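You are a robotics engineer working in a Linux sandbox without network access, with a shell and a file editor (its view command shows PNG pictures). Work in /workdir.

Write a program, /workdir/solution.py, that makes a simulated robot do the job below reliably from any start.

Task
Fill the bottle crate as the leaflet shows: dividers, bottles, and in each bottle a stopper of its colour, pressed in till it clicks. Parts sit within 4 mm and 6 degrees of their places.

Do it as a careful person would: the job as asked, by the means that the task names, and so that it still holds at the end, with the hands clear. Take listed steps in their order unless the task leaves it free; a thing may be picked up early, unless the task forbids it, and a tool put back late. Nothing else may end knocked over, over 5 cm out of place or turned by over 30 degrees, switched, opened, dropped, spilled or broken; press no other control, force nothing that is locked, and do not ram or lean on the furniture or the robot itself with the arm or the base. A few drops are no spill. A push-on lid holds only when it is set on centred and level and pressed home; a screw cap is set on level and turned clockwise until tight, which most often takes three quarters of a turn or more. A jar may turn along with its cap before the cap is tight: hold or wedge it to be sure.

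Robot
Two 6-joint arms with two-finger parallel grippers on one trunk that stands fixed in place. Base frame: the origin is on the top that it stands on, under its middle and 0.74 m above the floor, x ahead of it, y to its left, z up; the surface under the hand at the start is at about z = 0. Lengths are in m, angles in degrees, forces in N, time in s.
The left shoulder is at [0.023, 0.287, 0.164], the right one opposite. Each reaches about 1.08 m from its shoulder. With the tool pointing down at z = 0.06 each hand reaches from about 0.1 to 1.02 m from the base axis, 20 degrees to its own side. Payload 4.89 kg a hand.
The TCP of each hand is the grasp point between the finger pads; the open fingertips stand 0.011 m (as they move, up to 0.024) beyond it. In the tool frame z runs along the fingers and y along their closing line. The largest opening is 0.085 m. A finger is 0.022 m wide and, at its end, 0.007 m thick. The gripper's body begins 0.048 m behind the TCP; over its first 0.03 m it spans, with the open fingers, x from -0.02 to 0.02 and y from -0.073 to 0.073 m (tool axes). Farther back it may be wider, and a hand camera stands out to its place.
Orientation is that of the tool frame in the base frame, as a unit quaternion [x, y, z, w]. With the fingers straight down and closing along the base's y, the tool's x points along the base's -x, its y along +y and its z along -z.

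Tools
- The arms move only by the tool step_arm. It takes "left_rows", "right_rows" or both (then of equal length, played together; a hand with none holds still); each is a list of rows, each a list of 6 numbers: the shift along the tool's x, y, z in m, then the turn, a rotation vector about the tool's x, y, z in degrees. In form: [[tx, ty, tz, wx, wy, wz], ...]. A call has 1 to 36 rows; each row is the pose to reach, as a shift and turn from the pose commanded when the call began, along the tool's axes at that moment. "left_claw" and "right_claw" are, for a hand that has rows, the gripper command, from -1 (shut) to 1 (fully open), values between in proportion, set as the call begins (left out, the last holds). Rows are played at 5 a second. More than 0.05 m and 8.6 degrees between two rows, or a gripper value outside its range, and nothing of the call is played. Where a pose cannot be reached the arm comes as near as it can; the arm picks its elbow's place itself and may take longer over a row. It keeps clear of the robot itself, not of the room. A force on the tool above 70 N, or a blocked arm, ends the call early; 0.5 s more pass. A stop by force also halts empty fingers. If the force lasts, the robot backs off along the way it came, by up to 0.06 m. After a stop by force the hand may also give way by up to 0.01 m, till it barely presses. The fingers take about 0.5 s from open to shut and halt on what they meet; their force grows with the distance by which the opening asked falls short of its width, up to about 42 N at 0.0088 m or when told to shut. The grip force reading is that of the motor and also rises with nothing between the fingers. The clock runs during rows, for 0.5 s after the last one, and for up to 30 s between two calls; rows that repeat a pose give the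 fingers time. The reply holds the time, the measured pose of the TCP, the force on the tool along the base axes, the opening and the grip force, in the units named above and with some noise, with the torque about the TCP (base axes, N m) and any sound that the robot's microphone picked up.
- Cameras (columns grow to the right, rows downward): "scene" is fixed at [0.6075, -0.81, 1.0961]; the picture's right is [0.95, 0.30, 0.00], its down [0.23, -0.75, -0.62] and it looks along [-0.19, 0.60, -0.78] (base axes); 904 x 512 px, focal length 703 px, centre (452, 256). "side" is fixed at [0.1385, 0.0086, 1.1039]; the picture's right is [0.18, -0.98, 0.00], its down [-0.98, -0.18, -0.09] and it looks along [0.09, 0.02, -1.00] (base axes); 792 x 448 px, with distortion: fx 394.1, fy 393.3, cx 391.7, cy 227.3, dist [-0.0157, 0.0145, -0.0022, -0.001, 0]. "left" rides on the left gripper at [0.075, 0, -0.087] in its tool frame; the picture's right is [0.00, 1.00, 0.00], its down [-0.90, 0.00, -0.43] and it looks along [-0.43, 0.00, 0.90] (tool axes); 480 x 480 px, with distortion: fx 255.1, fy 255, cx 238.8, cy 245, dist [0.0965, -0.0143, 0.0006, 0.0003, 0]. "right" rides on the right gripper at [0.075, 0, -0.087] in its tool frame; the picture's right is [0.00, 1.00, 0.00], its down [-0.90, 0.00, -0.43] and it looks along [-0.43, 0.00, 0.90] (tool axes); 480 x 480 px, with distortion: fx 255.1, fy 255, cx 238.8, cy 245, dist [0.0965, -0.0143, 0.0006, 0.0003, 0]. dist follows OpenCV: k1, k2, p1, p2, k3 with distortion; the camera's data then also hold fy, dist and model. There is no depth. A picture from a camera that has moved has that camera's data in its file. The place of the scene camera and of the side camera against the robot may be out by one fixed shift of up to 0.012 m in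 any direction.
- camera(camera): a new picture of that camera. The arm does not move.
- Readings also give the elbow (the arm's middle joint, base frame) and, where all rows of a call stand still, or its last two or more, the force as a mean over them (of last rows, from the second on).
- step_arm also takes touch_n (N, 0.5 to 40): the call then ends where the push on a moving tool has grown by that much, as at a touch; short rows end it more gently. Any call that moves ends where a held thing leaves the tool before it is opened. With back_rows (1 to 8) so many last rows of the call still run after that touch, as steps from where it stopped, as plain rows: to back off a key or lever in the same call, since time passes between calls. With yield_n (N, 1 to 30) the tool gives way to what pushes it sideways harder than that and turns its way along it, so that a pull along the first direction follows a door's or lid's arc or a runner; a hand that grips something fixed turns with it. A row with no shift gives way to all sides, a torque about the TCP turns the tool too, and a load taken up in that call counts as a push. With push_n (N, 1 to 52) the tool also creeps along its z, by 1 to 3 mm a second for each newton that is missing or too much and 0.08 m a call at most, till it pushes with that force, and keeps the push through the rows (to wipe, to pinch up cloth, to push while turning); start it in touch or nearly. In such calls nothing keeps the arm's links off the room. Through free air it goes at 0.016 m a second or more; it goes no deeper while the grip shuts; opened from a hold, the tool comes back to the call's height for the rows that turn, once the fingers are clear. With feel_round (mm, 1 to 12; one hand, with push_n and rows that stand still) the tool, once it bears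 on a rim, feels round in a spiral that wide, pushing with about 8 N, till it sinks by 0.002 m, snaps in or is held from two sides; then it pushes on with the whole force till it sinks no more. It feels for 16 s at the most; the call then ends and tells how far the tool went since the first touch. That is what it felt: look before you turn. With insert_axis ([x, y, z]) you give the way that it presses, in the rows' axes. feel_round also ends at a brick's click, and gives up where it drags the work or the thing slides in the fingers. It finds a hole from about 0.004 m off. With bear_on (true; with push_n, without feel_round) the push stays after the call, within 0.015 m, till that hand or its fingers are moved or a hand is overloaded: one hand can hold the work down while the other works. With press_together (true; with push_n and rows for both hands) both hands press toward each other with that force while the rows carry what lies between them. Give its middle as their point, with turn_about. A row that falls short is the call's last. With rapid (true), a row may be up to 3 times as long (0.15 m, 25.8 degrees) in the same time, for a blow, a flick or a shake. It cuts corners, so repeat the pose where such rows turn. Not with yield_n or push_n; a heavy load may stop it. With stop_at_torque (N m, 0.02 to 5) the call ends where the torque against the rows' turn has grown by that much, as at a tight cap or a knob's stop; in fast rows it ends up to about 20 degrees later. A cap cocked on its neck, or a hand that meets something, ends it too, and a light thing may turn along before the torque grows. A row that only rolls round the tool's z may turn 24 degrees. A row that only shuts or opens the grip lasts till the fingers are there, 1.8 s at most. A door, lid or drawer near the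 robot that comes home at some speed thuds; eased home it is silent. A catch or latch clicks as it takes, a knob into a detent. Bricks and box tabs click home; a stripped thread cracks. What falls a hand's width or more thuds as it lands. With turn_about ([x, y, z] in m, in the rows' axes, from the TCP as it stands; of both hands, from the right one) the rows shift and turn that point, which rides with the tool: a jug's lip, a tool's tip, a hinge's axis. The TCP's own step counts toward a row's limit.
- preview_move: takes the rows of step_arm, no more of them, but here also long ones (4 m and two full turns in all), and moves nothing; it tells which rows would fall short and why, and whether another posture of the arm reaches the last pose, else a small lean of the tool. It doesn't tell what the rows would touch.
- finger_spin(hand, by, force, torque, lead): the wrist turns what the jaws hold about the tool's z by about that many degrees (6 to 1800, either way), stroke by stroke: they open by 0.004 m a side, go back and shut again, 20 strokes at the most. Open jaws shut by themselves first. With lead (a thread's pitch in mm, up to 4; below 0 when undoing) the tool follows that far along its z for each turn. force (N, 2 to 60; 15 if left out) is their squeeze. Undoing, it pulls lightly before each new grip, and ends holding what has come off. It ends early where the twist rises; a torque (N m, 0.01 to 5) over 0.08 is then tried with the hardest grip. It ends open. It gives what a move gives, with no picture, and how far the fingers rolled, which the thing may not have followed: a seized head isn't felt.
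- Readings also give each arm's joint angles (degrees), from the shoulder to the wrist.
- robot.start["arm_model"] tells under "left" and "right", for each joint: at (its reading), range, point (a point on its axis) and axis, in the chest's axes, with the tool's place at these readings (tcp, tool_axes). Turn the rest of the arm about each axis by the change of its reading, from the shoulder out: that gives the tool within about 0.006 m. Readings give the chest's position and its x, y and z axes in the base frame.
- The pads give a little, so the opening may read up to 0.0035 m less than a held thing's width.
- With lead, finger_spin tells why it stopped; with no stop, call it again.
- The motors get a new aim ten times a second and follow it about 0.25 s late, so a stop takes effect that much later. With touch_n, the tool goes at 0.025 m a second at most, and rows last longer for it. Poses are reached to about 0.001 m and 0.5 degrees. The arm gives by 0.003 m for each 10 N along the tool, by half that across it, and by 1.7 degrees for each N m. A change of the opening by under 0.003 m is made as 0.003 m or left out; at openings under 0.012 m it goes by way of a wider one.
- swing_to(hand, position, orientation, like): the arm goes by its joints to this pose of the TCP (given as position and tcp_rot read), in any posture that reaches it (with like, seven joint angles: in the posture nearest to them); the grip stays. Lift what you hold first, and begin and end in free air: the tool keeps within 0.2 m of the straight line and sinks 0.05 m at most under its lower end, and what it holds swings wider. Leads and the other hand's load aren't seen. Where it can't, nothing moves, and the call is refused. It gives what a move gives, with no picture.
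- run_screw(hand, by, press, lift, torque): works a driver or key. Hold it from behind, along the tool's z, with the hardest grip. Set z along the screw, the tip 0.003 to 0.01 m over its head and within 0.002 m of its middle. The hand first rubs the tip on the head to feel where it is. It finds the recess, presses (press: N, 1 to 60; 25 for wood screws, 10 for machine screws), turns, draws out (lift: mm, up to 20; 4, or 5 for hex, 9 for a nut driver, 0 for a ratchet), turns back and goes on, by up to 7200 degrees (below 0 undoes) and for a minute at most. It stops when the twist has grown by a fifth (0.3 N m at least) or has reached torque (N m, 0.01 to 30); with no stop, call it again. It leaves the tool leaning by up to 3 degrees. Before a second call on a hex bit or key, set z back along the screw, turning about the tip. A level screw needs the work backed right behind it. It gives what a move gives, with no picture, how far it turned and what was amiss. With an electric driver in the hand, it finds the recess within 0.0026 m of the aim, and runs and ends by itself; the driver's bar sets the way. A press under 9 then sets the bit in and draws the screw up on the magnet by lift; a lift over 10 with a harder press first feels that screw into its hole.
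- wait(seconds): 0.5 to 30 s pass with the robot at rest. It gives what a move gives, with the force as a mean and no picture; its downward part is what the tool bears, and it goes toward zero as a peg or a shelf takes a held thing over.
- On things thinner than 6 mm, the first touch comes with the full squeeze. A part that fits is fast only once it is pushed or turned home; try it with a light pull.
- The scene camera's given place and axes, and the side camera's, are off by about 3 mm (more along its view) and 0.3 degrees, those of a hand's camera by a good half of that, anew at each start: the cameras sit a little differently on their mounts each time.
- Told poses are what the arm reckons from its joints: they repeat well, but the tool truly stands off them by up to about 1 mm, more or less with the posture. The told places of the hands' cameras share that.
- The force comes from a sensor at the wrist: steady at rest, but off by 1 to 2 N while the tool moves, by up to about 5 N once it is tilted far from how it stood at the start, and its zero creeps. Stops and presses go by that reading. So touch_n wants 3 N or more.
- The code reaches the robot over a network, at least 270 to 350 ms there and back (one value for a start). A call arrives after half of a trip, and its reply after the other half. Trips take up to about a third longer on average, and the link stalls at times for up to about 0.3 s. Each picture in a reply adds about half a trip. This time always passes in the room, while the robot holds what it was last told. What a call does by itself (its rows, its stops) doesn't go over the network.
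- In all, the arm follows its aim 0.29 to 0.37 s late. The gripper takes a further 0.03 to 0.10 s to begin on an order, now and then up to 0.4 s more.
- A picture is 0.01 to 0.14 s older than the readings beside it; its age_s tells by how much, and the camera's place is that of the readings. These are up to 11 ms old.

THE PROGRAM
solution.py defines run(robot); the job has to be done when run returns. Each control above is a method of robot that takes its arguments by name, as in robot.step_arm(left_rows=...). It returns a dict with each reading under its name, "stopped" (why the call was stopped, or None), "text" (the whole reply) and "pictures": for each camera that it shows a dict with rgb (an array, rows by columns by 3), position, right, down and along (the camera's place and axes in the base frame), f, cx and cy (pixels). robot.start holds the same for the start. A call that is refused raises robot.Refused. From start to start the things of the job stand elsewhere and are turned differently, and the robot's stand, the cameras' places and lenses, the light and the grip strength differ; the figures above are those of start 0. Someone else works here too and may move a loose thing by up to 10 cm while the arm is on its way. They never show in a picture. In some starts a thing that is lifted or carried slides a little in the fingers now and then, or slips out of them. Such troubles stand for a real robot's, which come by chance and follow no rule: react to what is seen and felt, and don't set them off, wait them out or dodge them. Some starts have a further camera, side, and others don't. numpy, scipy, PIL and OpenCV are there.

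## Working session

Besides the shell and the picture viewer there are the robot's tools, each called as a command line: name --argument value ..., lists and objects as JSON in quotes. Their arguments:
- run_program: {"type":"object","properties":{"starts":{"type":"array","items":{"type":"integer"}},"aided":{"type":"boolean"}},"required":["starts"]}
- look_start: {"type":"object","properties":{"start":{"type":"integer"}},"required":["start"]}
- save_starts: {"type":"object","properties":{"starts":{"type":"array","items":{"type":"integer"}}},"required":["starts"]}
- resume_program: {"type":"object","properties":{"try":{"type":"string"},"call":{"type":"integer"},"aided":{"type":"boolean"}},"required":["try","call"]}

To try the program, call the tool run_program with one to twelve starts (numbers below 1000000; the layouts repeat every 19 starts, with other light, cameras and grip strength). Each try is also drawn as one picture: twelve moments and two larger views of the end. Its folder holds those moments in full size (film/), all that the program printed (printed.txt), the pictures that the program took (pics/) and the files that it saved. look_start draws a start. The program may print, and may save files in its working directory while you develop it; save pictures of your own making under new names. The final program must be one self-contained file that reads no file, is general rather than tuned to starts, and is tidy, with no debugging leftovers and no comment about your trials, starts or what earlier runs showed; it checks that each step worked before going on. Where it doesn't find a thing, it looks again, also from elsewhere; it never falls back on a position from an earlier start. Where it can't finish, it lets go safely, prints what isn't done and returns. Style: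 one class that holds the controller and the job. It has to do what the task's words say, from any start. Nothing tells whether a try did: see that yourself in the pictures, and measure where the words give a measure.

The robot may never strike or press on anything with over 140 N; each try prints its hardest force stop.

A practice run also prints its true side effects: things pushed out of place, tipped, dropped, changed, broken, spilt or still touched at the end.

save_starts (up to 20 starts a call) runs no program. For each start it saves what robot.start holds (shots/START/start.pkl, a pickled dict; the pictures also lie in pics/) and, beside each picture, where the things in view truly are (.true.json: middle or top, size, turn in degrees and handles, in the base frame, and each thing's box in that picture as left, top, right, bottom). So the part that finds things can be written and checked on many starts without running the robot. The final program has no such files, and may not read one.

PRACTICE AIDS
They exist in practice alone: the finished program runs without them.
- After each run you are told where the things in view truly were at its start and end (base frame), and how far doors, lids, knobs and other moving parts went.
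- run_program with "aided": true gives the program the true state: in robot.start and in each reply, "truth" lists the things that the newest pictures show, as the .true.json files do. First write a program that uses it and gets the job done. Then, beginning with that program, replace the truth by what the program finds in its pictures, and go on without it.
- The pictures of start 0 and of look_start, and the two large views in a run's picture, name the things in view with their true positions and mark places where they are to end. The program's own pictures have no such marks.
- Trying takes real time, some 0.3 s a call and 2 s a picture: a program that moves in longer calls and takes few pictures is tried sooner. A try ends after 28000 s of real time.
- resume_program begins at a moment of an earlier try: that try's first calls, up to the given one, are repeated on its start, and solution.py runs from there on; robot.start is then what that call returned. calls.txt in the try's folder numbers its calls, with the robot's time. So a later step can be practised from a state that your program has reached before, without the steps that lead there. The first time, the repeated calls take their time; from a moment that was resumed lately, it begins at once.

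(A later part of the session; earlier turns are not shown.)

```bash
cd /workdir && cat src/35_fit.py src/40_survey.py src/50_job.py
```

```text
    # ------------------------------------------------------------------ measuring things by their edges

    @classmethod
    @functools.cache
    def edges_of(cls, kind):
        """Convex pieces whose outlines show as edges: the solid ones, and flat ones that face up."""
        if kind == "bottle":
            rings = cls.BOTTLE_NECK[-1:], cls.BOTTLE_MOUTH, cls.BOTTLE_BODY[-1:]
            return ([cls.lathe(cls.BOTTLE_BODY), cls.lathe(cls.BOTTLE_NECK[1:])],
                    [cls.lathe(ring) for ring in rings])
        if kind == "stopper":
            return ([cls.lathe(cls.STOPPER_HEAD), cls.lathe(cls.STOPPER_SHANK)],
                    [cls.lathe(cls.STOPPER_HEAD[-1:])])
        if kind == "pads":
            return [], [np.array([(-z, side * y, 0.011) for y in cls.PAD_Y for z in cls.PAD_Z])
                        for side in (-1, 1)]
        size = getattr(cls, kind.upper())
        tops = [size, size - (2 * cls.CRATE_WALL, 2 * cls.CRATE_WALL, 0)]
        return [cls.box(size)], [cls.box(top, low=1) for top in tops[:1 + (kind == "crate")]]

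    def edge_points(self, view, thing):
        """Points on the edges of a thing that the view shows, and the picture's normal at each."""
        eye = view.lens[:3, 3]
        solids, flats = ([self.apply(thing.pose, piece) for piece in pieces]
                         for pieces in self.edges_of(thing.kind))
        solids.sort(key=lambda piece: np.linalg.norm(piece.mean(axis=0) - eye))
        flats = [piece for piece in flats if self.unit(eye - piece[0]) @ thing.pose[:3, 2] > 0.15]
        points, normals = [], []
        for index, piece in enumerate(flats + solids):
            local = (piece - eye) @ view.lens[:3, :3]
            flat = np.float32(local[:, :2] / np.maximum(local[:, 2:], 0.002))
            hull = cv2.convexHull(flat * 100, returnPoints=False).ravel()
            loop = piece[np.r_[hull, hull[0]]]
            way = np.r_[0, np.cumsum(np.linalg.norm(np.diff(loop, axis=0), axis=1))]
            marks = np.arange(0, way[-1], np.linalg.norm(piece.mean(axis=0) - eye) / 160)
            here, before, after = (np.transpose([np.interp(marks + step, way, axis, period=way[-1])
                                                 for axis in loop.T]) for step in (0, -0.0008, 0.0008))
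            pixels = self.project(view, here)
            first = self.unit(pixels - self.project(view, before))
            second = self.unit(self.project(view, after) - pixels)
            hidden = ~view.free
            if index >= len(flats):
                hidden = hidden | self.paint(view, flats[:1] + solids[:index - len(flats)])
            clear = cv2.erode(np.uint8(~hidden), np.ones((5, 5)), borderValue=0)
            shown = (self.sample(clear, pixels[None])[0] > 0.99) & (np.sum(first * second, 1) > 0.9)
            points.append(here[shown])
            normals.append(self.unit(first + second)[shown] @ [[0, -1], [1, 0]])
        points, normals = np.concatenate(points), np.concatenate(normals)
        sight = eye - points
        shares = np.linspace(0, 0.8, 40)[:, None, None]
        shown = self.room_at(points + shares * sight, [thing]).min(axis=0) > 0.001
        return points[shown], normals[shown]

    def edge_strength(self, view, pixels, normals, offsets):
        """How fast the colour changes across each edge point, at each offset along its normal."""
        grid = pixels[:, None] + offsets[:, None] * normals[:, None]
        along = normals[:, None, ::-1] * (1, -1)
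        image = cv2.GaussianBlur(np.float32(view.rgb), (0, 0), 0.7)
        colours = np.mean([self.sample(image, grid + step * along) for step in (-1, 0, 1)], axis=0)
        change = np.gradient(colours, offsets, axis=1)
        change -= 0.6 * change.mean(axis=2, keepdims=True)
        return np.linalg.norm(change, axis=2) / (10 + np.sqrt(colours.mean(axis=(1, 2))))[:, None]

    def fit(self, view, thing, frame, spread):
        """Moves a thing until its edges lie on those in a view. Returns the share that do.

        spread: how far it may be off, as shifts along and turns about the axes of frame.
        """
        def pose_at(steps):
            return self.displaced(frame, steps * spread) @ relative

        relative, steps, share = np.linalg.solve(frame, thing.pose), np.zeros(6), 0
        offsets = np.arange(-20, 20.1, 0.25)
        for search in (True, False, False):
            points, normals = self.edge_points(view, thing)
            if len(points) < 20:
                return 0
            pixels, own = self.project(view, points), self.apply(np.linalg.inv(thing.pose), points)
            slopes = np.transpose([np.sum((self.project(view, self.apply(pose_at(steps + nudge), own))
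                                           - pixels) * normals, axis=1) for nudge in np.eye(6) / 50]) * 50
            weights = np.sum(slopes * np.linalg.solve(slopes.T @ slopes + np.eye(6), slopes.T).T, axis=1)
            weights = np.sqrt(weights / weights.mean())
            strength = self.edge_strength(view, pixels, normals, offsets)
            change = self.best_change(strength, offsets, slopes, weights) if search else np.zeros(6)
            for width in (1.2, 0.8, 0.8) if search else (0.8, 0.6, 0.6):
                gaps, firmness = self.nearest_edges(strength, offsets, slopes @ change)
                trust = weights * firmness / (1 + (gaps / width) ** 2) ** 2 / self.EDGE_NOISE ** 2
                change += np.linalg.solve(slopes.T * trust @ slopes + np.eye(6),
                                          slopes.T @ (trust * gaps) - steps - change)
            steps += change
            thing.pose = pose_at(steps)
            share = np.average(firmness * np.exp(-gaps ** 2 / 2), weights=weights)
        view.debug = pixels + normals * (slopes @ change)[:, None], normals, gaps, firmness, own
        return share

    @staticmethod
    def nearest_edges(strength, offsets, expected):
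        """For each point the way to the nearest clear edge, and from 0 to 1 how clear that is."""
        left, middle, right = strength[:, :-2], strength[:, 1:-1], strength[:, 2:]
        apart = offsets[1:-1] - expected[:, None]
        firmness = middle ** 2 / (middle ** 2 + 0.12 ** 2) * ((middle > left) & (middle >= right))
        pick = np.arange(len(expected)), np.argmax(firmness * np.exp(-apart ** 2 / 4), axis=1)
        fine = (right - left)[pick] / np.maximum((4 * middle - 2 * left - 2 * right)[pick], 1e-6)
        return apart[pick] + np.clip(fine, -0.5, 0.5) * (offsets[1] - offsets[0]), firmness[pick]

    def best_change(self, strength, offsets, slopes, weights):
        """The change of pose, in spreads, that puts the most points on edges: a narrowing search."""
        sharp = strength - ndimage.uniform_filter1d(strength, 33, axis=1) / 2
        worth = sharp / (np.abs(sharp) + 0.2) * weights[:, None] / len(weights)
        best = np.zeros((1, 6))
        for blur, scatter in zip((6, 5, 4, 3, 2, 2, 1), 0.62 ** np.arange(7)):
            smooth = ndimage.gaussian_filter1d(worth, blur, axis=1)
            tries = np.resize(best, (1500, 6))
            fresh = self.random.normal(size=tries.shape) * scatter
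            tries = np.r_[best, tries + fresh * (self.random.uniform(size=tries.shape) < 0.7)]
            columns = np.int32(np.clip((tries @ slopes.T - offsets[0]) * 4 + 0.5, 0, len(offsets) - 1))
            scores = smooth[np.arange(len(smooth)), columns].sum(axis=1) - 0.004 * np.sum(tries ** 2, 1)
            best = tries[np.argsort(-scores)[:25]]
        return best[0]

    def calibrate(self, view):
        """Finds how a camera truly sits on its hand, from the pads of the open fingers."""
        placed = view.tool @ self.pose(pitch=90)
        pads = SimpleNamespace(kind="pads", pose=placed)
        bare = SimpleNamespace(**{**vars(view), "free": np.ones_like(view.free)})
        share = self.fit(bare, pads, view.tool, (0.003, 0.002, 0.003, 0, 0, 0.2))
        if share > self.mount_trust[view.hand]:
            self.mount_trust[view.hand] = share
            view.lens = placed @ np.linalg.solve(pads.pose, view.lens)
            self.mount[view.hand] = np.linalg.solve(view.tool, view.lens)

    # ------------------------------------------------------------------ looking round

    def add(self, kind, colour, pose):
        thing = SimpleNamespace(serial=next(self.serial), kind=kind, colour=colour, pose=pose,
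                                quality=0, clicked=False)
        self.things.append(thing)
        return thing

    def forget(self, thing):
        """Drops a thing from the map; the table round its last place wants a new look."""
        self.things.remove(thing)
        distance = np.linalg.norm(self.cells[..., :2] - thing.pose[:2, 3], axis=-1)
        self.unseen = np.maximum(self.unseen, 4 * np.exp(-(distance / 0.15) ** 2))

    def known(self, kind, colour=None):
        return [t for t in self.things if t.kind == kind and colour in (None, t.colour)]

    def coverage(self, view):
        """How well a view shows each cell of the table, from 0 to 1."""
        tall = self.shapes_of(t for t in self.things if t.kind in ("bottle", "crate", "leaflet"))
        shown = self.sample(view.free & ~self.paint(view, tall), self.project(view, self.cells))
        sideways = np.linalg.norm(self.cells[..., :2] - view.lens[:2, 3], axis=-1)
        return shown * np.clip((0.55 - sideways) / 0.25, 0, 1)

    def look(self, hand):
        """Takes a picture and brings the map up to date with it."""
        picture = self.robot.camera(camera=hand)["pictures"][hand]
        tool = self.lens_pose(picture) @ np.linalg.inv(self.told_mount[hand])
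        view = self.view_from(hand, self.joints(hand), tool)
        view.rgb = picture["rgb"]
        if self.held[hand]:
            self.held[hand].thing.pose = tool @ self.held[hand].grip
        self.study(view)
        self.unseen *= 1 - 0.8 * self.coverage(view)
        return view

    def viewpoints(self):
        """Poses high over the table, each with the cells that it would show."""
        options = []
        for hand in self.HANDS:
            if self.held[hand]:
                continue
            poses = np.array([self.tool_pose((x, y, 0.37), yaw, 20) for x in (0.2, 0.33, 0.46, 0.59)
                              for y in np.arange(-0.6, 0.7, 0.15) for yaw in (-70, 0, 70)])
            costs = self.rate(hand, poses[:, None])
            for pose, cost in zip(poses[np.isfinite(costs)], costs[np.isfinite(costs)]):
                shows = self.coverage(self.view_from(hand, self.joints_for(hand, pose)[0], pose))
                options.append(SimpleNamespace(hand=hand, track=pose[None], effort=cost, shows=shows))
        return options

    def explore(self, found, rest=np.inf):
        """Looks where least has been seen, until found() holds and no view adds more than rest (m^2)."""
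        options = []
        for count in range(16):
            if count % 4 == 0:
                options = self.viewpoints()
            wanted = self.unseen * (self.room_at(self.cells) > 0)
            wanted *= np.where(np.all(self.cells[..., :2] < self.walls, axis=-1), 1, 0.3)
            for option in options:
                option.cost = -np.sum(wanted * option.shows) * 0.02 ** 2 / (1 + 0.3 * option.effort)
            if found() and -min((o.cost for o in options), default=0) < rest:
                break
            taken = self.go_to_best(options, self.FULL_OPENING)
            if taken is None:
                break
            self.unseen *= 1 - 0.5 * taken.shows
            self.look(taken.hand)
        return found()

    def need(self, kind, colour=None, fits=lambda thing: True):
        """The known things of a kind; the table is searched if there is none."""
        def matches():
            return [t for t in self.known(kind, colour) if fits(t)]

        if not matches():
            self.unseen = np.maximum(self.unseen, 0.5)
            if not self.explore(matches):
                raise RuntimeError(f"no {colour + ' ' if colour else ''}{kind} can be seen")
        return matches()

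    def survey(self):
        """Each hand first looks round its arm's own foot, without swinging the shoulder."""
        for hand in self.HANDS:
            pan, roll = self.posture(hand)[[0, 5]]
            postures = [(pan, lift, 80 - lift, 60, 90, turn) for lift in (-12, -20) for turn in (0, roll)]
            self.go_to_best([SimpleNamespace(hand=hand, track=pose[None], cost=rank)
                             for rank, pose in enumerate(self.skeleton(hand, postures)[0])])
            self.look(hand)
        parts = [(kind, colour) for kind in ("bottle", "stopper") for colour in self.COLUMNS]
        self.explore(lambda: self.known("crate") and all(
            len(self.known(*part)) >= 2 for part in [("divider", None)] + parts), rest=0.025)

    # ------------------------------------------------------------------ handling parts

    def handling(self, kind):
        """How a kind of part is handled.

        holds: tool poses in the part's frame, with their leans. turns: the part's symmetries.
        hover: the distance from which the hand looks before it grasps. lift: the first way up.
        entry: how deep the part goes into its seat.
        """
        width, points, behind_tip, leans, turn, hover, lift, entry = {
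            "divider": (0.006, [(-0.025, 0, 0.048), (0.025, 0, 0.048)], 0.006, (0, -15, 15), 180, 0.07, 0.03, 0.062),
            "bottle": (0.03, [(0, 0, 0.145)], 0.02, (0, -15, 15, -30, 30), 15, 0.065, 0.02, 0.064),
            "stopper": (0.03, [(0, 0, 0.022)], 0.006, range(-165, 181, 15), 15, 0.055, 0.025, 0.014)}[kind]
        holds = [(self.backed_off(self.tool_pose(point, 0, lean), self.fingertip(width) - behind_tip), lean)
                 for point in points for lean in leans]
        turns = np.array([self.pose(yaw=yaw) for yaw in range(0, 360, turn)])
        return SimpleNamespace(width=width, opening=width + 0.016, holds=holds, turns=turns,
                               hover=hover, lift=lift, entry=entry)

    def workable(self, poses):
        """Which tool poses point down steeply enough and close along a level line."""
        return (self.tilt_of(poses) > 129) & (np.abs(poses[..., 2, 1]) < 0.12)

    def placings(self, hand, load, targets):
        """The ways to bring a load down on one of the targets, as options."""
        how = self.handling(load.thing.kind)
        options = []
        for target in targets:
            poses = target.pose @ how.turns @ np.linalg.inv(load.grip)
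            usable = self.workable(poses)
            if not usable.any():
                continue
            heights = np.linspace(target.hover, 0, 4)
            tracks = np.array([[self.raised(pose, height) for height in heights] for pose in poses[usable]])
            costs = self.rate(hand, tracks, opening=how.opening, load=load, ignore=target.around)
            options += [SimpleNamespace(hand=hand, track=track, cost=cost + target.cost, target=target, turn=turn)
                        for track, cost, turn in zip(tracks, costs, how.turns[usable])]
        return options

    def grasps(self, part, targets, most_lean=180):
        """The ways to take a part that also let it be brought to one of the targets, as options."""
        how = self.handling(part.kind)
        options = []
        for hand, (hold, lean) in itertools.product(self.HANDS, how.holds):
            relative = how.turns @ hold
            relative = relative[self.workable(part.pose @ relative)]
            if abs(lean) > most_lean or not len(relative):
                continue
            tracks = np.array([self.grasp_track(pose, how) for pose in part.pose @ relative])
            costs = self.rate(hand, tracks, opening=how.opening, ignore=[part])
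            if np.isinf(costs).all():
                continue
            load = SimpleNamespace(thing=part, grip=np.linalg.inv(hold))
            costs += min((o.cost for o in self.placings(hand, load, targets)), default=np.inf)
            options += [SimpleNamespace(hand=hand, track=track, cost=cost, part=part, relative=pose)
                        for track, cost, pose in zip(tracks, costs, relative) if np.isfinite(cost)]
        return options

    def grasp_track(self, grasp, how):
        return np.array([self.backed_off(grasp, how.hover), self.backed_off(grasp, how.hover / 2),
                         self.raised(grasp, how.lift), grasp])

    def pick(self, options):
        """Goes to the best grasp, looks at the part, takes it and lifts it. Returns the hand."""
        how = self.handling(options[0].part.kind)
        option = self.go_to_best(options, how.opening, [o.part for o in options])
        if option is None:
            raise RuntimeError(f"no arm has a free way to the {options[0].part.kind}")
        hand, part = option.hand, option.part
        if not self.measure(part, self.look(hand)):
            raise RuntimeError(f"the {part.kind} is no longer where it was seen")
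        track = self.grasp_track(part.pose @ option.relative, how)
        gaps = self.clearance(hand, self.joints_for(hand, track), how.opening, ignore=[part])
        shift = self.offset(option.track[-1], track[-1])
        if np.linalg.norm(shift[:3]) > 0.012 or np.linalg.norm(shift[3:]) > 15 or gaps.min() < 0.002:
            return None
        self.move(hand, self.backed_off(track[-1], how.hover * 0.7))
        if self.feel(hand, track[-1], 0.005, 5) > 0.002:
            raise RuntimeError(f"the fingers met something on their way to the {part.kind}")
        self.set_fingers(hand, 0)
        if abs(self.opening(hand) - how.width) > 0.0035:
            raise RuntimeError(f"the fingers did not close on the {part.kind}")
        self.held[hand] = SimpleNamespace(thing=part, width=self.opening(hand),
                                          grip=np.linalg.solve(self.aim[hand], part.pose))
        self.move(hand, self.raised(self.aim[hand], how.lift), stride=0.015)
        return hand

    def release(self, hand):
        """Lets go, draws back and looks at the part."""
        load, self.held[hand] = self.held[hand], None
        how = self.handling(load.thing.kind)
        load.thing.pose = self.aim[hand] @ load.grip
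        self.set_fingers(hand, how.opening)
        self.move(hand, self.backed_off(self.aim[hand], how.hover))
        return self.measure(load.thing, self.look(hand))

    def spots_near(self, part, tilt=0):
        """Free places on the table for a part, as targets."""
        room = self.room_at(self.cells, [part])
        from_feet = np.min([np.linalg.norm(self.cells - foot, axis=-1) for foot in self.foot.values()], axis=0)
        worth = (np.minimum(room, 0.12) + np.minimum(from_feet, 0.35) / 2 - self.unseen / 5
                 - 0.2 * np.linalg.norm((self.cells - part.pose[:3, 3])[..., :2], axis=-1))
        worth[(room < 0.05) | np.any(self.cells[..., :2] > self.walls - 0.15, axis=-1)] = -np.inf
        targets = []
        for rank in range(3):
            cell = self.cells[np.unravel_index(np.argmax(worth), worth.shape)]
            worth[np.linalg.norm(self.cells - cell, axis=-1) < 0.08] = -np.inf
            for yaw in range(0, 360, 45) if tilt else [0]:
                pose = self.pose((*cell[:2], 0.015 if tilt else 0), yaw, tilt)
                targets.append(SimpleNamespace(pose=pose, hover=0.04, around=[], cost=0.2 * rank))
        return targets

    def put_down(self, hand, targets):
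        load = self.held[hand]
        option = self.go_to_best(self.placings(hand, load, targets))
        if option is None:
            raise RuntimeError(f"there is no way to put the {load.thing.kind} down")
        self.measure_load(hand, self.look(hand))
        goal = option.target.pose @ option.turn @ np.linalg.inv(load.grip)
        self.move(hand, self.raised(goal, 0.02))
        self.feel(hand, self.raised(goal, -0.004), 0.002, 4)
        self.release(hand)

    # ------------------------------------------------------------------ the job

    def seats(self):
        """The leaflet's steps. The crate's x runs from left to right, as the robot sees it."""
        pitch, floor = self.CELL_PITCH, self.CRATE_FLOOR
        seats = [SimpleNamespace(kind="divider", colour=None, pose=self.pose((x, 0, floor), 90))
                 for x in (-pitch / 2, pitch / 2)]
        for kind, height in (("bottle", floor), ("stopper", floor + self.STOPPER_SEAT)):
            seats += [SimpleNamespace(kind=kind, colour=colour, pose=self.pose((column * pitch, y, height)))
                      for column, colour in enumerate(self.COLUMNS, -1) for y in (pitch / 2, -pitch / 2)]
        return seats

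    def crate(self):
        return self.need("crate")[0]

    def in_crate(self, thing):
        return any(np.all(np.abs(np.linalg.solve(crate.pose, thing.pose)[:2, 3]) < self.CRATE[:2] / 2)
                   for crate in self.known("crate") if crate is not thing)

    def occupant(self, seat, kind=None):
        """The part that sits in a seat, or the one of another kind in the same cell."""
        place = self.crate().pose @ seat.pose
        for thing in self.known(kind or seat.kind, seat.colour):
            offset = self.offset(place, thing.pose)
            if np.linalg.norm(offset[:2]) < 0.012 and (kind or abs(offset[2]) < 0.008):
                return thing
        return None

    def target_for(self, seat):
        """Where a seat is now; base is the thing that takes the part."""
        crate = self.crate()
        entry = self.handling(seat.kind).entry
        if seat.kind == "stopper":
            bottle = self.occupant(seat, "bottle")
            if bottle is None:
                raise RuntimeError("the stopper's bottle is not in its cell")
            return SimpleNamespace(pose=bottle.pose @ self.pose((0, 0, self.STOPPER_SEAT)), base=bottle,
                                   hover=entry + 0.05, around=[bottle], cost=0)
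        dividers = [t for t in self.known("divider") if self.in_crate(t)]
        return SimpleNamespace(pose=crate.pose @ seat.pose, base=crate, hover=entry + 0.03,
                               around=[crate, *dividers], cost=0)

    def fetch(self, seat):
        """Picks up a part for a seat; a stopper that cannot go straight in is first stood up."""
        parts = self.need(seat.kind, seat.colour, lambda thing: not self.in_crate(thing))
        target = self.target_for(seat)
        options = [option for part in parts for option in self.grasps(part, [target], most_lean=30)]
        if options:
            return self.pick(options)
        for part, tilt in itertools.product(parts if seat.kind == "stopper" else [], (0, 90)):
            spots = self.spots_near(part, tilt)
            options = self.grasps(part, spots)
            if options:
                hand = self.pick(options)
                return hand and self.put_down(hand, spots)
        raise RuntimeError(f"no {seat.kind} can be reached")

    def insert(self, hand, seat):
        """Brings the held part over its seat, lines it up by sight and lowers it in by touch."""
        load, target = self.held[hand], self.target_for(seat)
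        option = self.go_to_best(self.placings(hand, load, [target]), ignore=target.around)
        if option is None:
            raise RuntimeError(f"no free way to the {seat.kind}'s seat")
        view = self.look(hand)
        if not self.measure(target.base, view):
            raise RuntimeError(f"the {target.base.kind} is no longer where it was seen")
        self.measure_load(hand, view)
        goal = self.target_for(seat).pose @ option.turn @ np.linalg.inv(load.grip)
        if np.linalg.norm(self.offset(option.track[-1], goal)[:3]) > 0.008:
            return
        entry, clicks = self.handling(seat.kind).entry, self.clicks
        self.move(hand, self.raised(goal, entry + 0.007), stride=0.015)
        short = 0
        for height, stride in ((entry - 0.006, 0.001), (0.005, 0.004), (-0.003, 0.001)):
            short = height + self.feel(hand, self.raised(goal, height), stride, 4)
            if short > height + 0.001:
                break
        if short > 0.006:
            raise RuntimeError(f"the {seat.kind} stopped {short * 1000:.0f} mm above its seat")
        load.thing.clicked = self.clicks > clicks
        self.release(hand)

    def press_home(self, stopper):
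        """Presses a stopper with the shut fingertips, harder and harder until it clicks."""
        above = stopper.pose[:3, 3] + (0, 0, 0.03 + self.fingertip(0))
        tracks = np.array([[self.raised(self.tool_pose(above, yaw), height) for height in (0.02, 0)]
                           for yaw in range(0, 360, 15)])
        options = [SimpleNamespace(hand=hand, track=track, cost=cost) for hand in self.HANDS
                   for track, cost in zip(tracks, self.rate(hand, tracks, opening=0.02, ignore=[stopper]))]
        option = self.go_to_best(options, 0, [stopper])
        if option is None:
            raise RuntimeError("no free way to press the stopper")
        hand, clicks = option.hand, self.clicks
        self.feel(hand, self.raised(option.track[-1], -0.008), 0.003, 4)
        for force in (12, 22, 32, 42, 52):
            if self.clicks == clicks:
                self.play(hand, [self.aim[hand]] * 8, push_n=force)
        self.move(hand, self.raised(option.track[-1], 0.04))
        stopper.clicked = self.clicks > clicks
        if not stopper.clicked:
            raise RuntimeError("the stopper did not click")

    def back_away(self):
        """After trouble: empty fingers open, and a hand that is down among things rises."""
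        if self.last_pose is None:
            return
        hand, start = self.last_pose
        self.failed_poses.append(self.last_pose)
        self.last_pose = None
        if not self.held[hand] and self.opening(hand) < 0.045:
            self.set_fingers(hand, self.opening(hand) + 0.014)
        if np.linalg.norm(self.offset(self.aim[hand], start)[:3]) < 0.12:
            self.move(hand, self.raised(self.aim[hand], max(start[2, 3] - self.aim[hand][2, 3], 0)))

    def complete(self, seat):
        """Works on one step until it is done. Returns whether it is."""
        self.failed_poses = []
        for _ in range(16):
            try:
                holder = next((hand for hand in self.HANDS if self.held[hand]), None)
                part = None if holder else self.occupant(seat)
                if holder:
                    self.insert(holder, seat)
                elif part is None:
                    self.fetch(seat)
                elif seat.kind == "stopper" and not part.clicked:
                    self.press_home(part)
                else:
                    return True
            except (RuntimeError, self.robot.Refused) as trouble:
                print(f"Trying again: {trouble}.")
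                self.back_away()
        return False

    def run(self):
        self.survey()
        for seat in self.seats():
            if not self.complete(seat):
                print(f"Not done: {seat.colour} {seat.kind}.")
                break
        for hand in self.HANDS:
            postures = self.rest_postures(hand)[:6]
            self.go_to_best([SimpleNamespace(hand=hand, track=pose[None], cost=rank)
                             for rank, pose in enumerate(self.skeleton(hand, postures)[0])])
```

```bash
cd /workdir && cat src/dev_common.py src/dev_truth_only.py data.py t_find.py t_fit.py fake.py
```

```text
import pickle, time, traceback, builtins
LOG=open("log.txt","w")
def print(*a): LOG.write(" ".join(map(str,a))+"\n"); LOG.flush()
def r3(v,n=3): return np.round(np.array(v,float),n).tolist()
class Spy:
    """logs calls, keeps pictures"""
    def __init__(s,robot):
        s.r=robot; s.start=robot.start; s.Refused=robot.Refused; s.shots=[]; s.truth=robot.start.get('truth'); s.c=None; s.n=0; s.state=robot.start
    def step_arm(s,**k):
        r=s.r.step_arm(**k); s.n+=1; s.state=r
        h='left' if 'left_rows' in k else 'right'
        extra=[l for l in r['text'].split('\n') if not re.match(r'(t:|left|right|chest|truth)',l)]
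        o={a:b for a,b in k.items() if 'rows' not in a}
        tgt=s.c.displaced(s.c.aim[h],np.array(k[h+'_rows'][-1])); m=s.c.pose(r[h+'_position']); m[:3,:3]=Rotation.from_quat(r[h+'_tcp_rot']).as_matrix()
        print(f"    #{s.n} t{r['t']} {h[0]} n{len(k[h+'_rows'])}",{a:round(b,2) for a,b in o.items()},r[h+'_position'],'e',r3(s.c.offset(tgt,m)*[1e3,1e3,1e3,1,1,1],1),'F',r[h+'_wrist_force'],'w',r[h+'_gripper_width'],' | '.join(extra)[:300])
        return r
    def camera(s,camera):
        r=s.r.camera(camera=camera); s.n+=1; s.truth=r.get('truth'); c=s.c
        p=dict(r['pictures'][camera]); 
        p['rgb']=None
        L=c.held[camera]
        s.shots.append(dict(n=s.n,hand=camera,pic=p,truth=s.truth,tag=getattr(c,'tag',''),caller=[f.name for f in traceback.extract_stack()[-4:-1]],
            state={k:v for k,v in c.state.items() if k not in('pictures','truth','arm_model','text')},
            things=[(t.kind,t.colour,t.pose.copy(),t.serial) for t in c.things],held=L and (L.thing.serial,L.grip.copy()),mount=c.mount[camera].copy()))
        print(f"    #{s.n} picture {len(s.shots)-1} {camera}")
        return r
    def preview_move(s,**k):
        r=s.r.preview_move(**k); s.n+=1
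        if 'short' in r['text']: print('    PREVIEW',r['text'][:20],r['text'][r['text'].find('('):][:150])
        return r
    def __getattr__(s,k): return getattr(s.r,k)
class Logged:
    def complete(s,seat):
        s.tag=f"{seat.kind} {seat.colour} {r3(seat.pose[:2,3])}"; print('STEP',s.tag,'cpu %.0f'%time.process_time()); return super().complete(seat)
    def pick(s,options): print('  pick'); return super().pick(options)
    def insert(s,*a): print('  insert'); return super().insert(*a)
    def put_down(s,*a): print('  put_down'); return super().put_down(*a)
    def press_home(s,*a): print('  press'); return super().press_home(*a)
def drive(robot,cls):
    spy=Spy(robot); c=cls(spy); spy.c=c
    try: c.run(); print('END t',c.state['t'],'cpu %.0f'%time.process_time())
    except Exception: print('CRASH',traceback.format_exc())
    if getattr(robot,'fake',0)!=1: pickle.dump(dict(shots=spy.shots,start=dict(robot.start)),open('shots.pkl','wb'))
    return c
LYING={(0.28,-0.41):-83,(0.43,-0.25):-10,(0.26,-0.18):90}
class Truth(Logged,CrateFiller):
    def parse(s,t):
        w=t['name'].split(); kind=w[-1]; colour=w[0] if kind in('bottle','stopper') else None
        P=s.pose(t['centre'],t['yaw'])
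        if kind=='stopper' and t['tilt']>30:
            P=s.pose(t['centre'],t.get('dir',LYING.get(tuple(np.round(t['centre'][:2],2)),t['yaw'])),t['tilt'])
        if kind in('crate','leaflet') and t['yaw']>0: P=s.pose(t['centre'],t['yaw']-180)
        return kind,colour,P@s.pose((0,0,-t['size'][2]/2))
    def study(s,view):
        view.seen=[]; s.view=view
        for t in s.robot.truth:
            kind,colour,P=s.parse(t)
            if kind=='crate': s.walls=np.maximum(s.walls,[0.79,P[1,3]+0.66])
            c=[x for x in s.known(kind,colour) if x not in view.seen]
            d=[np.linalg.norm(x.pose[:3,3]-P[:3,3]) for x in c]
            full=len(s.known(kind,colour))>=(2 if kind in('bottle','stopper','divider') else 1)
            if c and (min(d)<0.03 or full):
                x=c[int(np.argmin(d))]
                if kind in('bottle','stopper','divider') and t['tilt']<30:
                    k=(s.yaw_of(x.pose)-t['yaw'])
                    P=P@s.pose(yaw=k if kind!='divider' else 180*round(k/180))
                if kind=='stopper' and t['tilt']>150: P=s.pose(P[:3,3],s.yaw_of(x.pose),180)
                held=any(l and l.thing is x for l in s.held.values())
                if min(d)>0.003 or (held and t['tilt']>2): print('  MOVED' if not held else '  SLID',t['name'],r3(x.pose[:3,3],4),'->',r3(P[:3,3]),'tilt',t['tilt'],'yaw',t['yaw'])
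                if held: view.load=P,t
                else: x.pose=P
            else: x=s.add(kind,colour,P); print('  new',t['name'],t['centre'],t['tilt'])
            view.seen.append(x)
    def measure(s,thing,view):
        print('  measure',thing.kind,r3(thing.pose[:3,3]),thing in view.seen); return True
    def measure_load(s,hand,view):
        L=s.held[hand]
        if hasattr(view,'load'):
            P,t=view.load; mid=np.array([0,0,t['size'][2]/2]); d=np.array(t['centre'])-s.apply(view.tool@L.grip,mid)
            print('  load offset',r3(d*1e3,1),'tilt',t['tilt'])
            if np.linalg.norm(d)>0.0015: L.grip=np.linalg.inv(view.tool)@s.pose(d)@view.tool@L.grip
def run(robot): return drive(robot,Truth)
import pickle,glob,re,numpy as np,cv2
def runs():
    out={}
    for f in sorted(glob.glob('runs/00[57]_start*/shots.pkl')):
        out[int(re.search(r'start(\d+)',f).group(1))]=f
    return dict(sorted(out.items()))
def load(s): return pickle.load(open(runs()[s],'rb'))
def alltruth(d):
    T={}
    for r in [d['start']]+d['shots']:
        for t in r['truth']: T[(t['name'],round(t['centre'][0],2),round(t['centre'][1],2))]=t
    return list(T.values())
def bgr(p): return np.ascontiguousarray(p['rgb'][...,::-1])
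from types import SimpleNamespace
def filler(d,cls=None):
    import core
    c=(cls or core.CrateFiller)(SimpleNamespace(start=d['start']))
    for h in c.HANDS:
        v=c.view_from(h,c.joints(h),c.measured(h)); v.rgb=d['start']['pictures'][h]['rgb']; c.calibrate(v)
    return c
def mkview(c,sh):
    c.state=sh['state']; h=sh['hand']; p=sh['pic']
    v=c.view_from(h,c.joints(h),c.lens_pose(p)@np.linalg.inv(c.told_mount[h])); v.rgb=p['rgb']; return v
PAL={'table':(50,50,70),'divider':(0,110,255),'wood':(255,120,0),'paper':(150,150,150),'red':(0,0,255),'green':(0,220,0),'cream':(255,255,255)}
def classimg(v):
    im=np.zeros(v.rgb.shape,np.float32)
    for k,col in PAL.items():
        m=v.maps[k][...,None]; im=im*(1-m)+m*np.array(col)
    im[~v.free]*=0.3
    return np.uint8(im)
def compare(c,T):
    """matches things with truth: returns list of (name, err mm, tilt pair), missing, ghosts"""
    out=[];miss=[];used=[]
    for t in T:
        w=t['name'].split(); kind=w[-1]; col=w[0] if kind in('bottle','stopper') else None
        C=[x for x in c.known(kind,col) if x not in used]
        d=[np.array(t['centre'])-c.apply(x.pose,[0,0,t['size'][2]/2]) for x in C]
        n=[np.linalg.norm(v) for v in d]
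        if C and min(n)<(0.08 if kind=='leaflet' else 0.03):
            i=int(np.argmin(n)); x=C[i]; used.append(x)
            out.append((kind,col,np.round(-d[i]*1e3,1),round(float((c.yaw_of(x.pose)-t['yaw']+90)%180-90),1),int(round(c.tilt_of(x.pose))),t['tilt'],x))
        else: miss.append((t['name'],t['centre'][:2]))
    return out,miss,[(x.kind,x.colour,np.round(x.pose[:2,3],2).tolist(),int(c.tilt_of(x.pose))) for x in c.things if x not in used]
def overlay(c,v,things=None):
    im=np.ascontiguousarray(np.uint8(255*(v.rgb[...,::-1]/255)**0.8))
    for x in things or c.things:
        for sh in c.shapes_of([x]):
            if np.max((sh-v.lens[:3,3])@v.lens[:3,2])>0:
                cv2.polylines(im,[cv2.convexHull(np.int32(np.clip(c.project(v,sh),-3000,3000)*16))],True,(255,255,0) if x.kind!='stopper' else (255,0,255),1,cv2.LINE_AA,4)
    return im
def job(path):
    """full-job recording with pictures attached"""
    d=pickle.load(open(path+'/shots.pkl','rb')); files=[f for f in sorted(glob.glob(path+'/pics/*.png')) if not f.split('/')[-1].startswith('000')]
    for sh,f in zip(d['shots'],files): sh['pic']['rgb']=cv2.imread(f)[...,::-1].copy(); sh['file']=f
    return d
def restore(c,sh):
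    """puts the recorded map into a filler; returns the view"""
    c.things=[]
    for kind,col,P,serial in sh['things']: c.add(kind,col,P.copy()).serial=serial
    c.held=dict.fromkeys(c.HANDS); h=sh['hand']
    v=mkview(c,sh)
    if sh['held']:
        x=[t for t in c.things if t.serial==sh['held'][0]][0]; c.held[h]=SimpleNamespace(thing=x,grip=sh['held'][1].copy(),width=c.opening(h)); x.pose=v.tool@c.held[h].grip
    c.classify(v); return v
def zoom(im,centre,w,s):
    x,y=np.clip(np.int32(centre)-w//2,0,np.array(im.shape[1::-1])-w); return cv2.resize(im[y:y+w,x:x+w],None,fx=s,fy=s,interpolation=cv2.INTER_CUBIC),np.array([x,y])
from data import *; from mont import montage
import sys,time
from multiprocessing import Pool
def one(s):
    d=load(s); c=filler(d); T=alltruth(d); ims=[]; t0=time.process_time(); log=[]
    sv=[x for x in d['shots'] if x['tag'] in('first','survey')]
    for k,sh in enumerate(d['shots'] if ALL else sv):
        v=mkview(c,sh); before=list(c.things); c.study(v); ims.append(overlay(c,v))
        out,miss,gh=compare(c,T)
        new=[g for g,x in zip(gh,[x for x in c.things if x not in [o[-1] for o in out]]) if x not in before]
        if new: log.append(f'   {k} ghost {new}')
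        if k==len(sv)-1 or k==len(d['shots'])-1:
            log.append(f"{s} after {k}: cpu {time.process_time()-t0:.0f} miss {miss} ghosts {gh} off {[(o[0],o[2].tolist(),o[3],o[4],o[5]) for o in out if np.linalg.norm(o[2])>(8 if o[0]!='leaflet' else 12) or abs(o[4]-o[5])>5]}")
    for i,im in enumerate(ims): cv2.imwrite(f'v/f{s}_{i}.png',im)
    return '\n'.join(log)
ALL='all' in sys.argv
S=[int(a) for a in sys.argv[1:] if a!='all'] or list(runs())
with Pool(2) as p:
    for r in p.imap(one,S): print(r,flush=True)
from data import *; from mont import montage; import sys,time
np.set_printoptions(suppress=True,linewidth=200,precision=1)
def draw(c,v,w=None):
    px,n,g,f,own=v.debug; lo,hi=px.min(0),px.max(0); w=int(min(max(hi-lo)+30,480)); s=640/w
    im,o=zoom(bgr(dict(rgb=v.rgb)),(lo+hi)/2,w,s)
    for p,gi,fi in zip(px,g,f):
        q=(p-o+.5)*s-.5; cv2.circle(im,tuple(np.int32(q*8).tolist()),10,(0,255,0) if abs(gi)<.7 and fi>.4 else (0,255,255) if abs(gi)<.7 else (0,0,255),-1,cv2.LINE_AA,3)
    return im[:640,:640]
def truth_of(c,sh,x):
    T=[t for t in sh['truth'] if t['name'].split()[-1]==x.kind]
    mid=c.apply(x.pose,[0,0,T[0]['size'][2]/2]); t=min(T,key=lambda t:np.linalg.norm(t['centre']-mid)); return (mid-t['centre'])*1e3,t
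if __name__=='__main__':
    d=job('runs/'+sys.argv[1]); c=filler(d); ims=[]; what=sys.argv[2]
    for k,sh in enumerate(d['shots']):
        step=sh['caller'][-2]; kind=sh['tag'].split()[0] if sh['tag'] else ''
        v=None; t0=time.process_time()
        if what=='crate' and step in('insert','release') and kind!='stopper':
            v=restore(c,sh); x=c.known('crate')[0]; x.pose=c.displaced(x.pose,np.random.normal(size=6)*[.002,.002,0,0,0,1]); q=c.fit(v,x,c.raised(x.pose,.07),np.array([.003,.003,.002,0,0,2]))
        if what==kind+'_held' and step=='insert':
            v=restore(c,sh); L=c.held[v.hand]; x=L.thing; F=c.displaced(v.tool,[0,0,.012,0,0,0]); q=c.fit(v,x,F,np.array([.002,.002,.003,.3,3,.4]))
            print('   change',c.offset(F,x.pose@np.linalg.inv(v.tool@L.grip)@F)*[1e3,1e3,1e3,1,1,1],end=' ')
        if what==kind+'_pick' and step=='pick' or what==kind+'_set' and step=='release' or what=='lip' and kind=='stopper' and step=='insert':
            v=restore(c,sh); kk='bottle' if what=='lip' else kind
            x=min([t for t in c.known(kk)],key=lambda t:np.linalg.norm(c.apply(np.linalg.inv(v.tool),c.apply(t.pose,[0,0,{'bottle':.145,'stopper':.022,'divider':.048}[kk]]))[:2]))
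            x.pose=c.displaced(x.pose,np.random.normal(size=6)*[.0015,.0015,0,0,0,1]); q=c.fit(v,x,x.pose.copy(),np.array([.003,.003,.002*(kind=='divider'),0,0,2*(kind=='divider')]))
        if v:
            e,t=truth_of(c,sh,x); print(k,v.hand[0],step,'q %.2f'%q,'n',len(v.debug[0]),'err',e,'tool',e@v.tool[:3,:3],'yaw %.2f'%((c.yaw_of(x.pose)-t['yaw']+90)%180-90) if x.kind in('crate','divider') else '','tilt %.1f'%c.tilt_of(x.pose),t['tilt'],'cpu %.2f'%(time.process_time()-t0)); ims.append(draw(c,v))
    montage(ims[:6],3,1,'v/m.png')
"""kinematic stand-in for planner tests: python3 fake.py starts...  (>=100: random layouts)"""
import sys,pickle,os,numpy as np,copy,time
from types import SimpleNamespace as NS
from scipy.spatial.transform import Rotation as R
sys.path.insert(0,'/workdir')
import lay,data
class Refused(Exception): pass
SIZE=dict(crate=[.204,.142,.07],block=[.17,.118,.02],rack=[.1,.096,.026],leaflet=[.42,.193,.265],bottle=[.05,.05,.15],stopper=[.03,.03,.03],divider=[.127,.006,.064])
def layout(s):
    if os.path.exists(f'/workdir/layouts/{s}.pkl'): return pickle.load(open(f'/workdir/layouts/{s}.pkl','rb'))
    return data.alltruth(data.load(s)) if s in data.runs() else None
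class Fake:
    fake=1; Refused=Refused
    def __init__(s,S,start,truth):
        s.start=start; s.k=S.Truth(NS(start=start)); s.state={k:v for k,v in start.items() if k not in('pictures','truth')}
        s.cmd={h:s.k.measured(h) for h in s.k.HANDS}; s.T=[]; s.held={}; s.t=0; s.mingap=1
        for t in truth:
            kind,col,P=s.k.parse(t); x=s.k.add(kind,col,P); x.name=t['name']; x.size=t['size']
        s.k.walls=np.array([.81,s.k.known('crate')[0].pose[1,3]+.68])
    def step_arm(s,**k):
        h='left' if 'left_rows' in k else 'right'; rows=np.array(k[h+'_rows']); c=s.k
        P=np.array([s.cmd[h]]+[c.displaced(s.cmd[h],r) for r in rows])
        for a,b in zip(P,P[1:]):
            o=c.offset(a,b)
            if np.linalg.norm(o[:3])>.05 or np.linalg.norm(o[3:])>8.6: raise Refused('row too long')
        q=c.joints_for(h,P); text=''
        if np.isnan(q).any(): raise Exception('unreachable row')
        if np.abs(np.diff(q,axis=0)).max()>40: print('JUMP',h,np.round(q))
        s.cmd[h]=P[-1]; s.t+=len(rows)*.2+1
        st=s.state=dict(s.state); c.state=st
        if h+'_claw' in k:
            w=(k[h+'_claw']+1)/2*.085; s.held.pop(h,None)
            if w<.003:
                for x in c.things:
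                    pt={'bottle':.145,'stopper':.022,'divider':.048}.get(x.kind)
                    if pt is None: continue
                    l=np.linalg.solve(P[-1],x.pose@[0,0,pt,1])
                    if abs(l[0])<(.04 if x.kind=='divider' else .012) and abs(l[1])<.008 and -.01<l[2]<.03 and st[h+'_gripper_width']>x.size[1]*.5+.012 and 'n' not in k and len(rows)==3:
                        s.held[h]=(x,np.linalg.solve(P[-1],x.pose)); w=.006 if x.kind=='divider' else .03
            st[h+'_gripper_width']=w
        if h in s.held: s.held[h][0].pose=P[-1]@s.held[h][1]
        if len(rows)>3 and 'touch_n' not in k and 'push_n' not in k and np.linalg.norm(rows[-1][:3])>.1:
            g=c.clearance(h,q[1:],load=h in s.held and NS(thing=s.held[h][0],grip=s.held[h][1]) or None).min()
            if g<s.mingap: s.mingap=g
        if k.get('push_n',0)>20: text='heard: snap'
        st.update({h+'_position':np.round(P[-1][:3,3],4).tolist(),h+'_tcp_rot':R.from_matrix(P[-1][:3,:3]).as_quat().tolist(),h+'_joint angles':np.insert(q[-1],2,0).tolist(),'stopped':None,'text':text,'t':round(s.t,1)})
        return st
    def preview_move(s,**k): return dict(text='ok')
    def camera(s,camera):
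        c=s.k; h=camera; v=c.view_from(h,c.joints(h),s.cmd[h]); T=[]; s.t+=.6
        for x in c.things:
            if x.kind in('bottle','stopper','divider') and not any(x is y[0] for y in s.held.values()) and x.pose[2,3]<.002 and c.tilt_of(x.pose)<10: x.pose[2,3]=0
            m=c.apply(x.pose,[0,0,x.size[2]/2]); pts=np.r_[[m],c.shapes_of([x])[0] if x.kind in('leaflet','crate') else [m]]
            if c.sample(v.free,c.project(v,pts)[None]).max()>.5:
                tilt=int(round(c.tilt_of(x.pose))); T.append(dict(name=x.name,centre=m.tolist(),size=x.size,yaw=float(c.yaw_of(x.pose)),tilt=tilt,dir=np.degrees(np.arctan2(x.pose[1,2],x.pose[0,2]))))
        return dict(pictures={h:dict(position=v.lens[:3,3],right=v.lens[:3,0],down=v.lens[:3,1],along=v.lens[:3,2],rgb=None)},truth=T)
def complete_truth(s):
    T=layout(s) or lay.truth(s); names=[t['name'] for t in T]
    if 'bottle crate' not in names:
        cy={6:-.06,10:-.06,11:-.01,12:-.01,15:-.06,16:-.01}[s]; T.append(dict(name='bottle crate',centre=[.31 if s==6 else .36,cy,.035],size=SIZE['crate'],yaw=-90,tilt=0))
    return T
if __name__=='__main__':
    import solution as S
    for s in map(int,sys.argv[1:]):
        start=pickle.load(open(f'/workdir/shots/{s%19}/start.pkl','rb')); t0=time.process_time()
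        S.LOG=open(f'/workdir/v/fake{s}.txt','w'); f=Fake(S,start,complete_truth(s)); c=S.run(f); L=open(f'/workdir/v/fake{s}.txt').read().split('\n')
        first=[i for i,l in enumerate(L) if l.startswith('STEP')]
        print(s,'t',c.state['t'],'cpu %.0f'%(time.process_time()-t0),'survey pics',sum('picture' in l for l in L[:first[0] if first else None]),'mingap %.3f'%f.mingap,'put_down',sum('put_down' in l for l in L),sorted({l for l in L if l.startswith(('Trying','Not done','CRASH'))}),flush=True)
```

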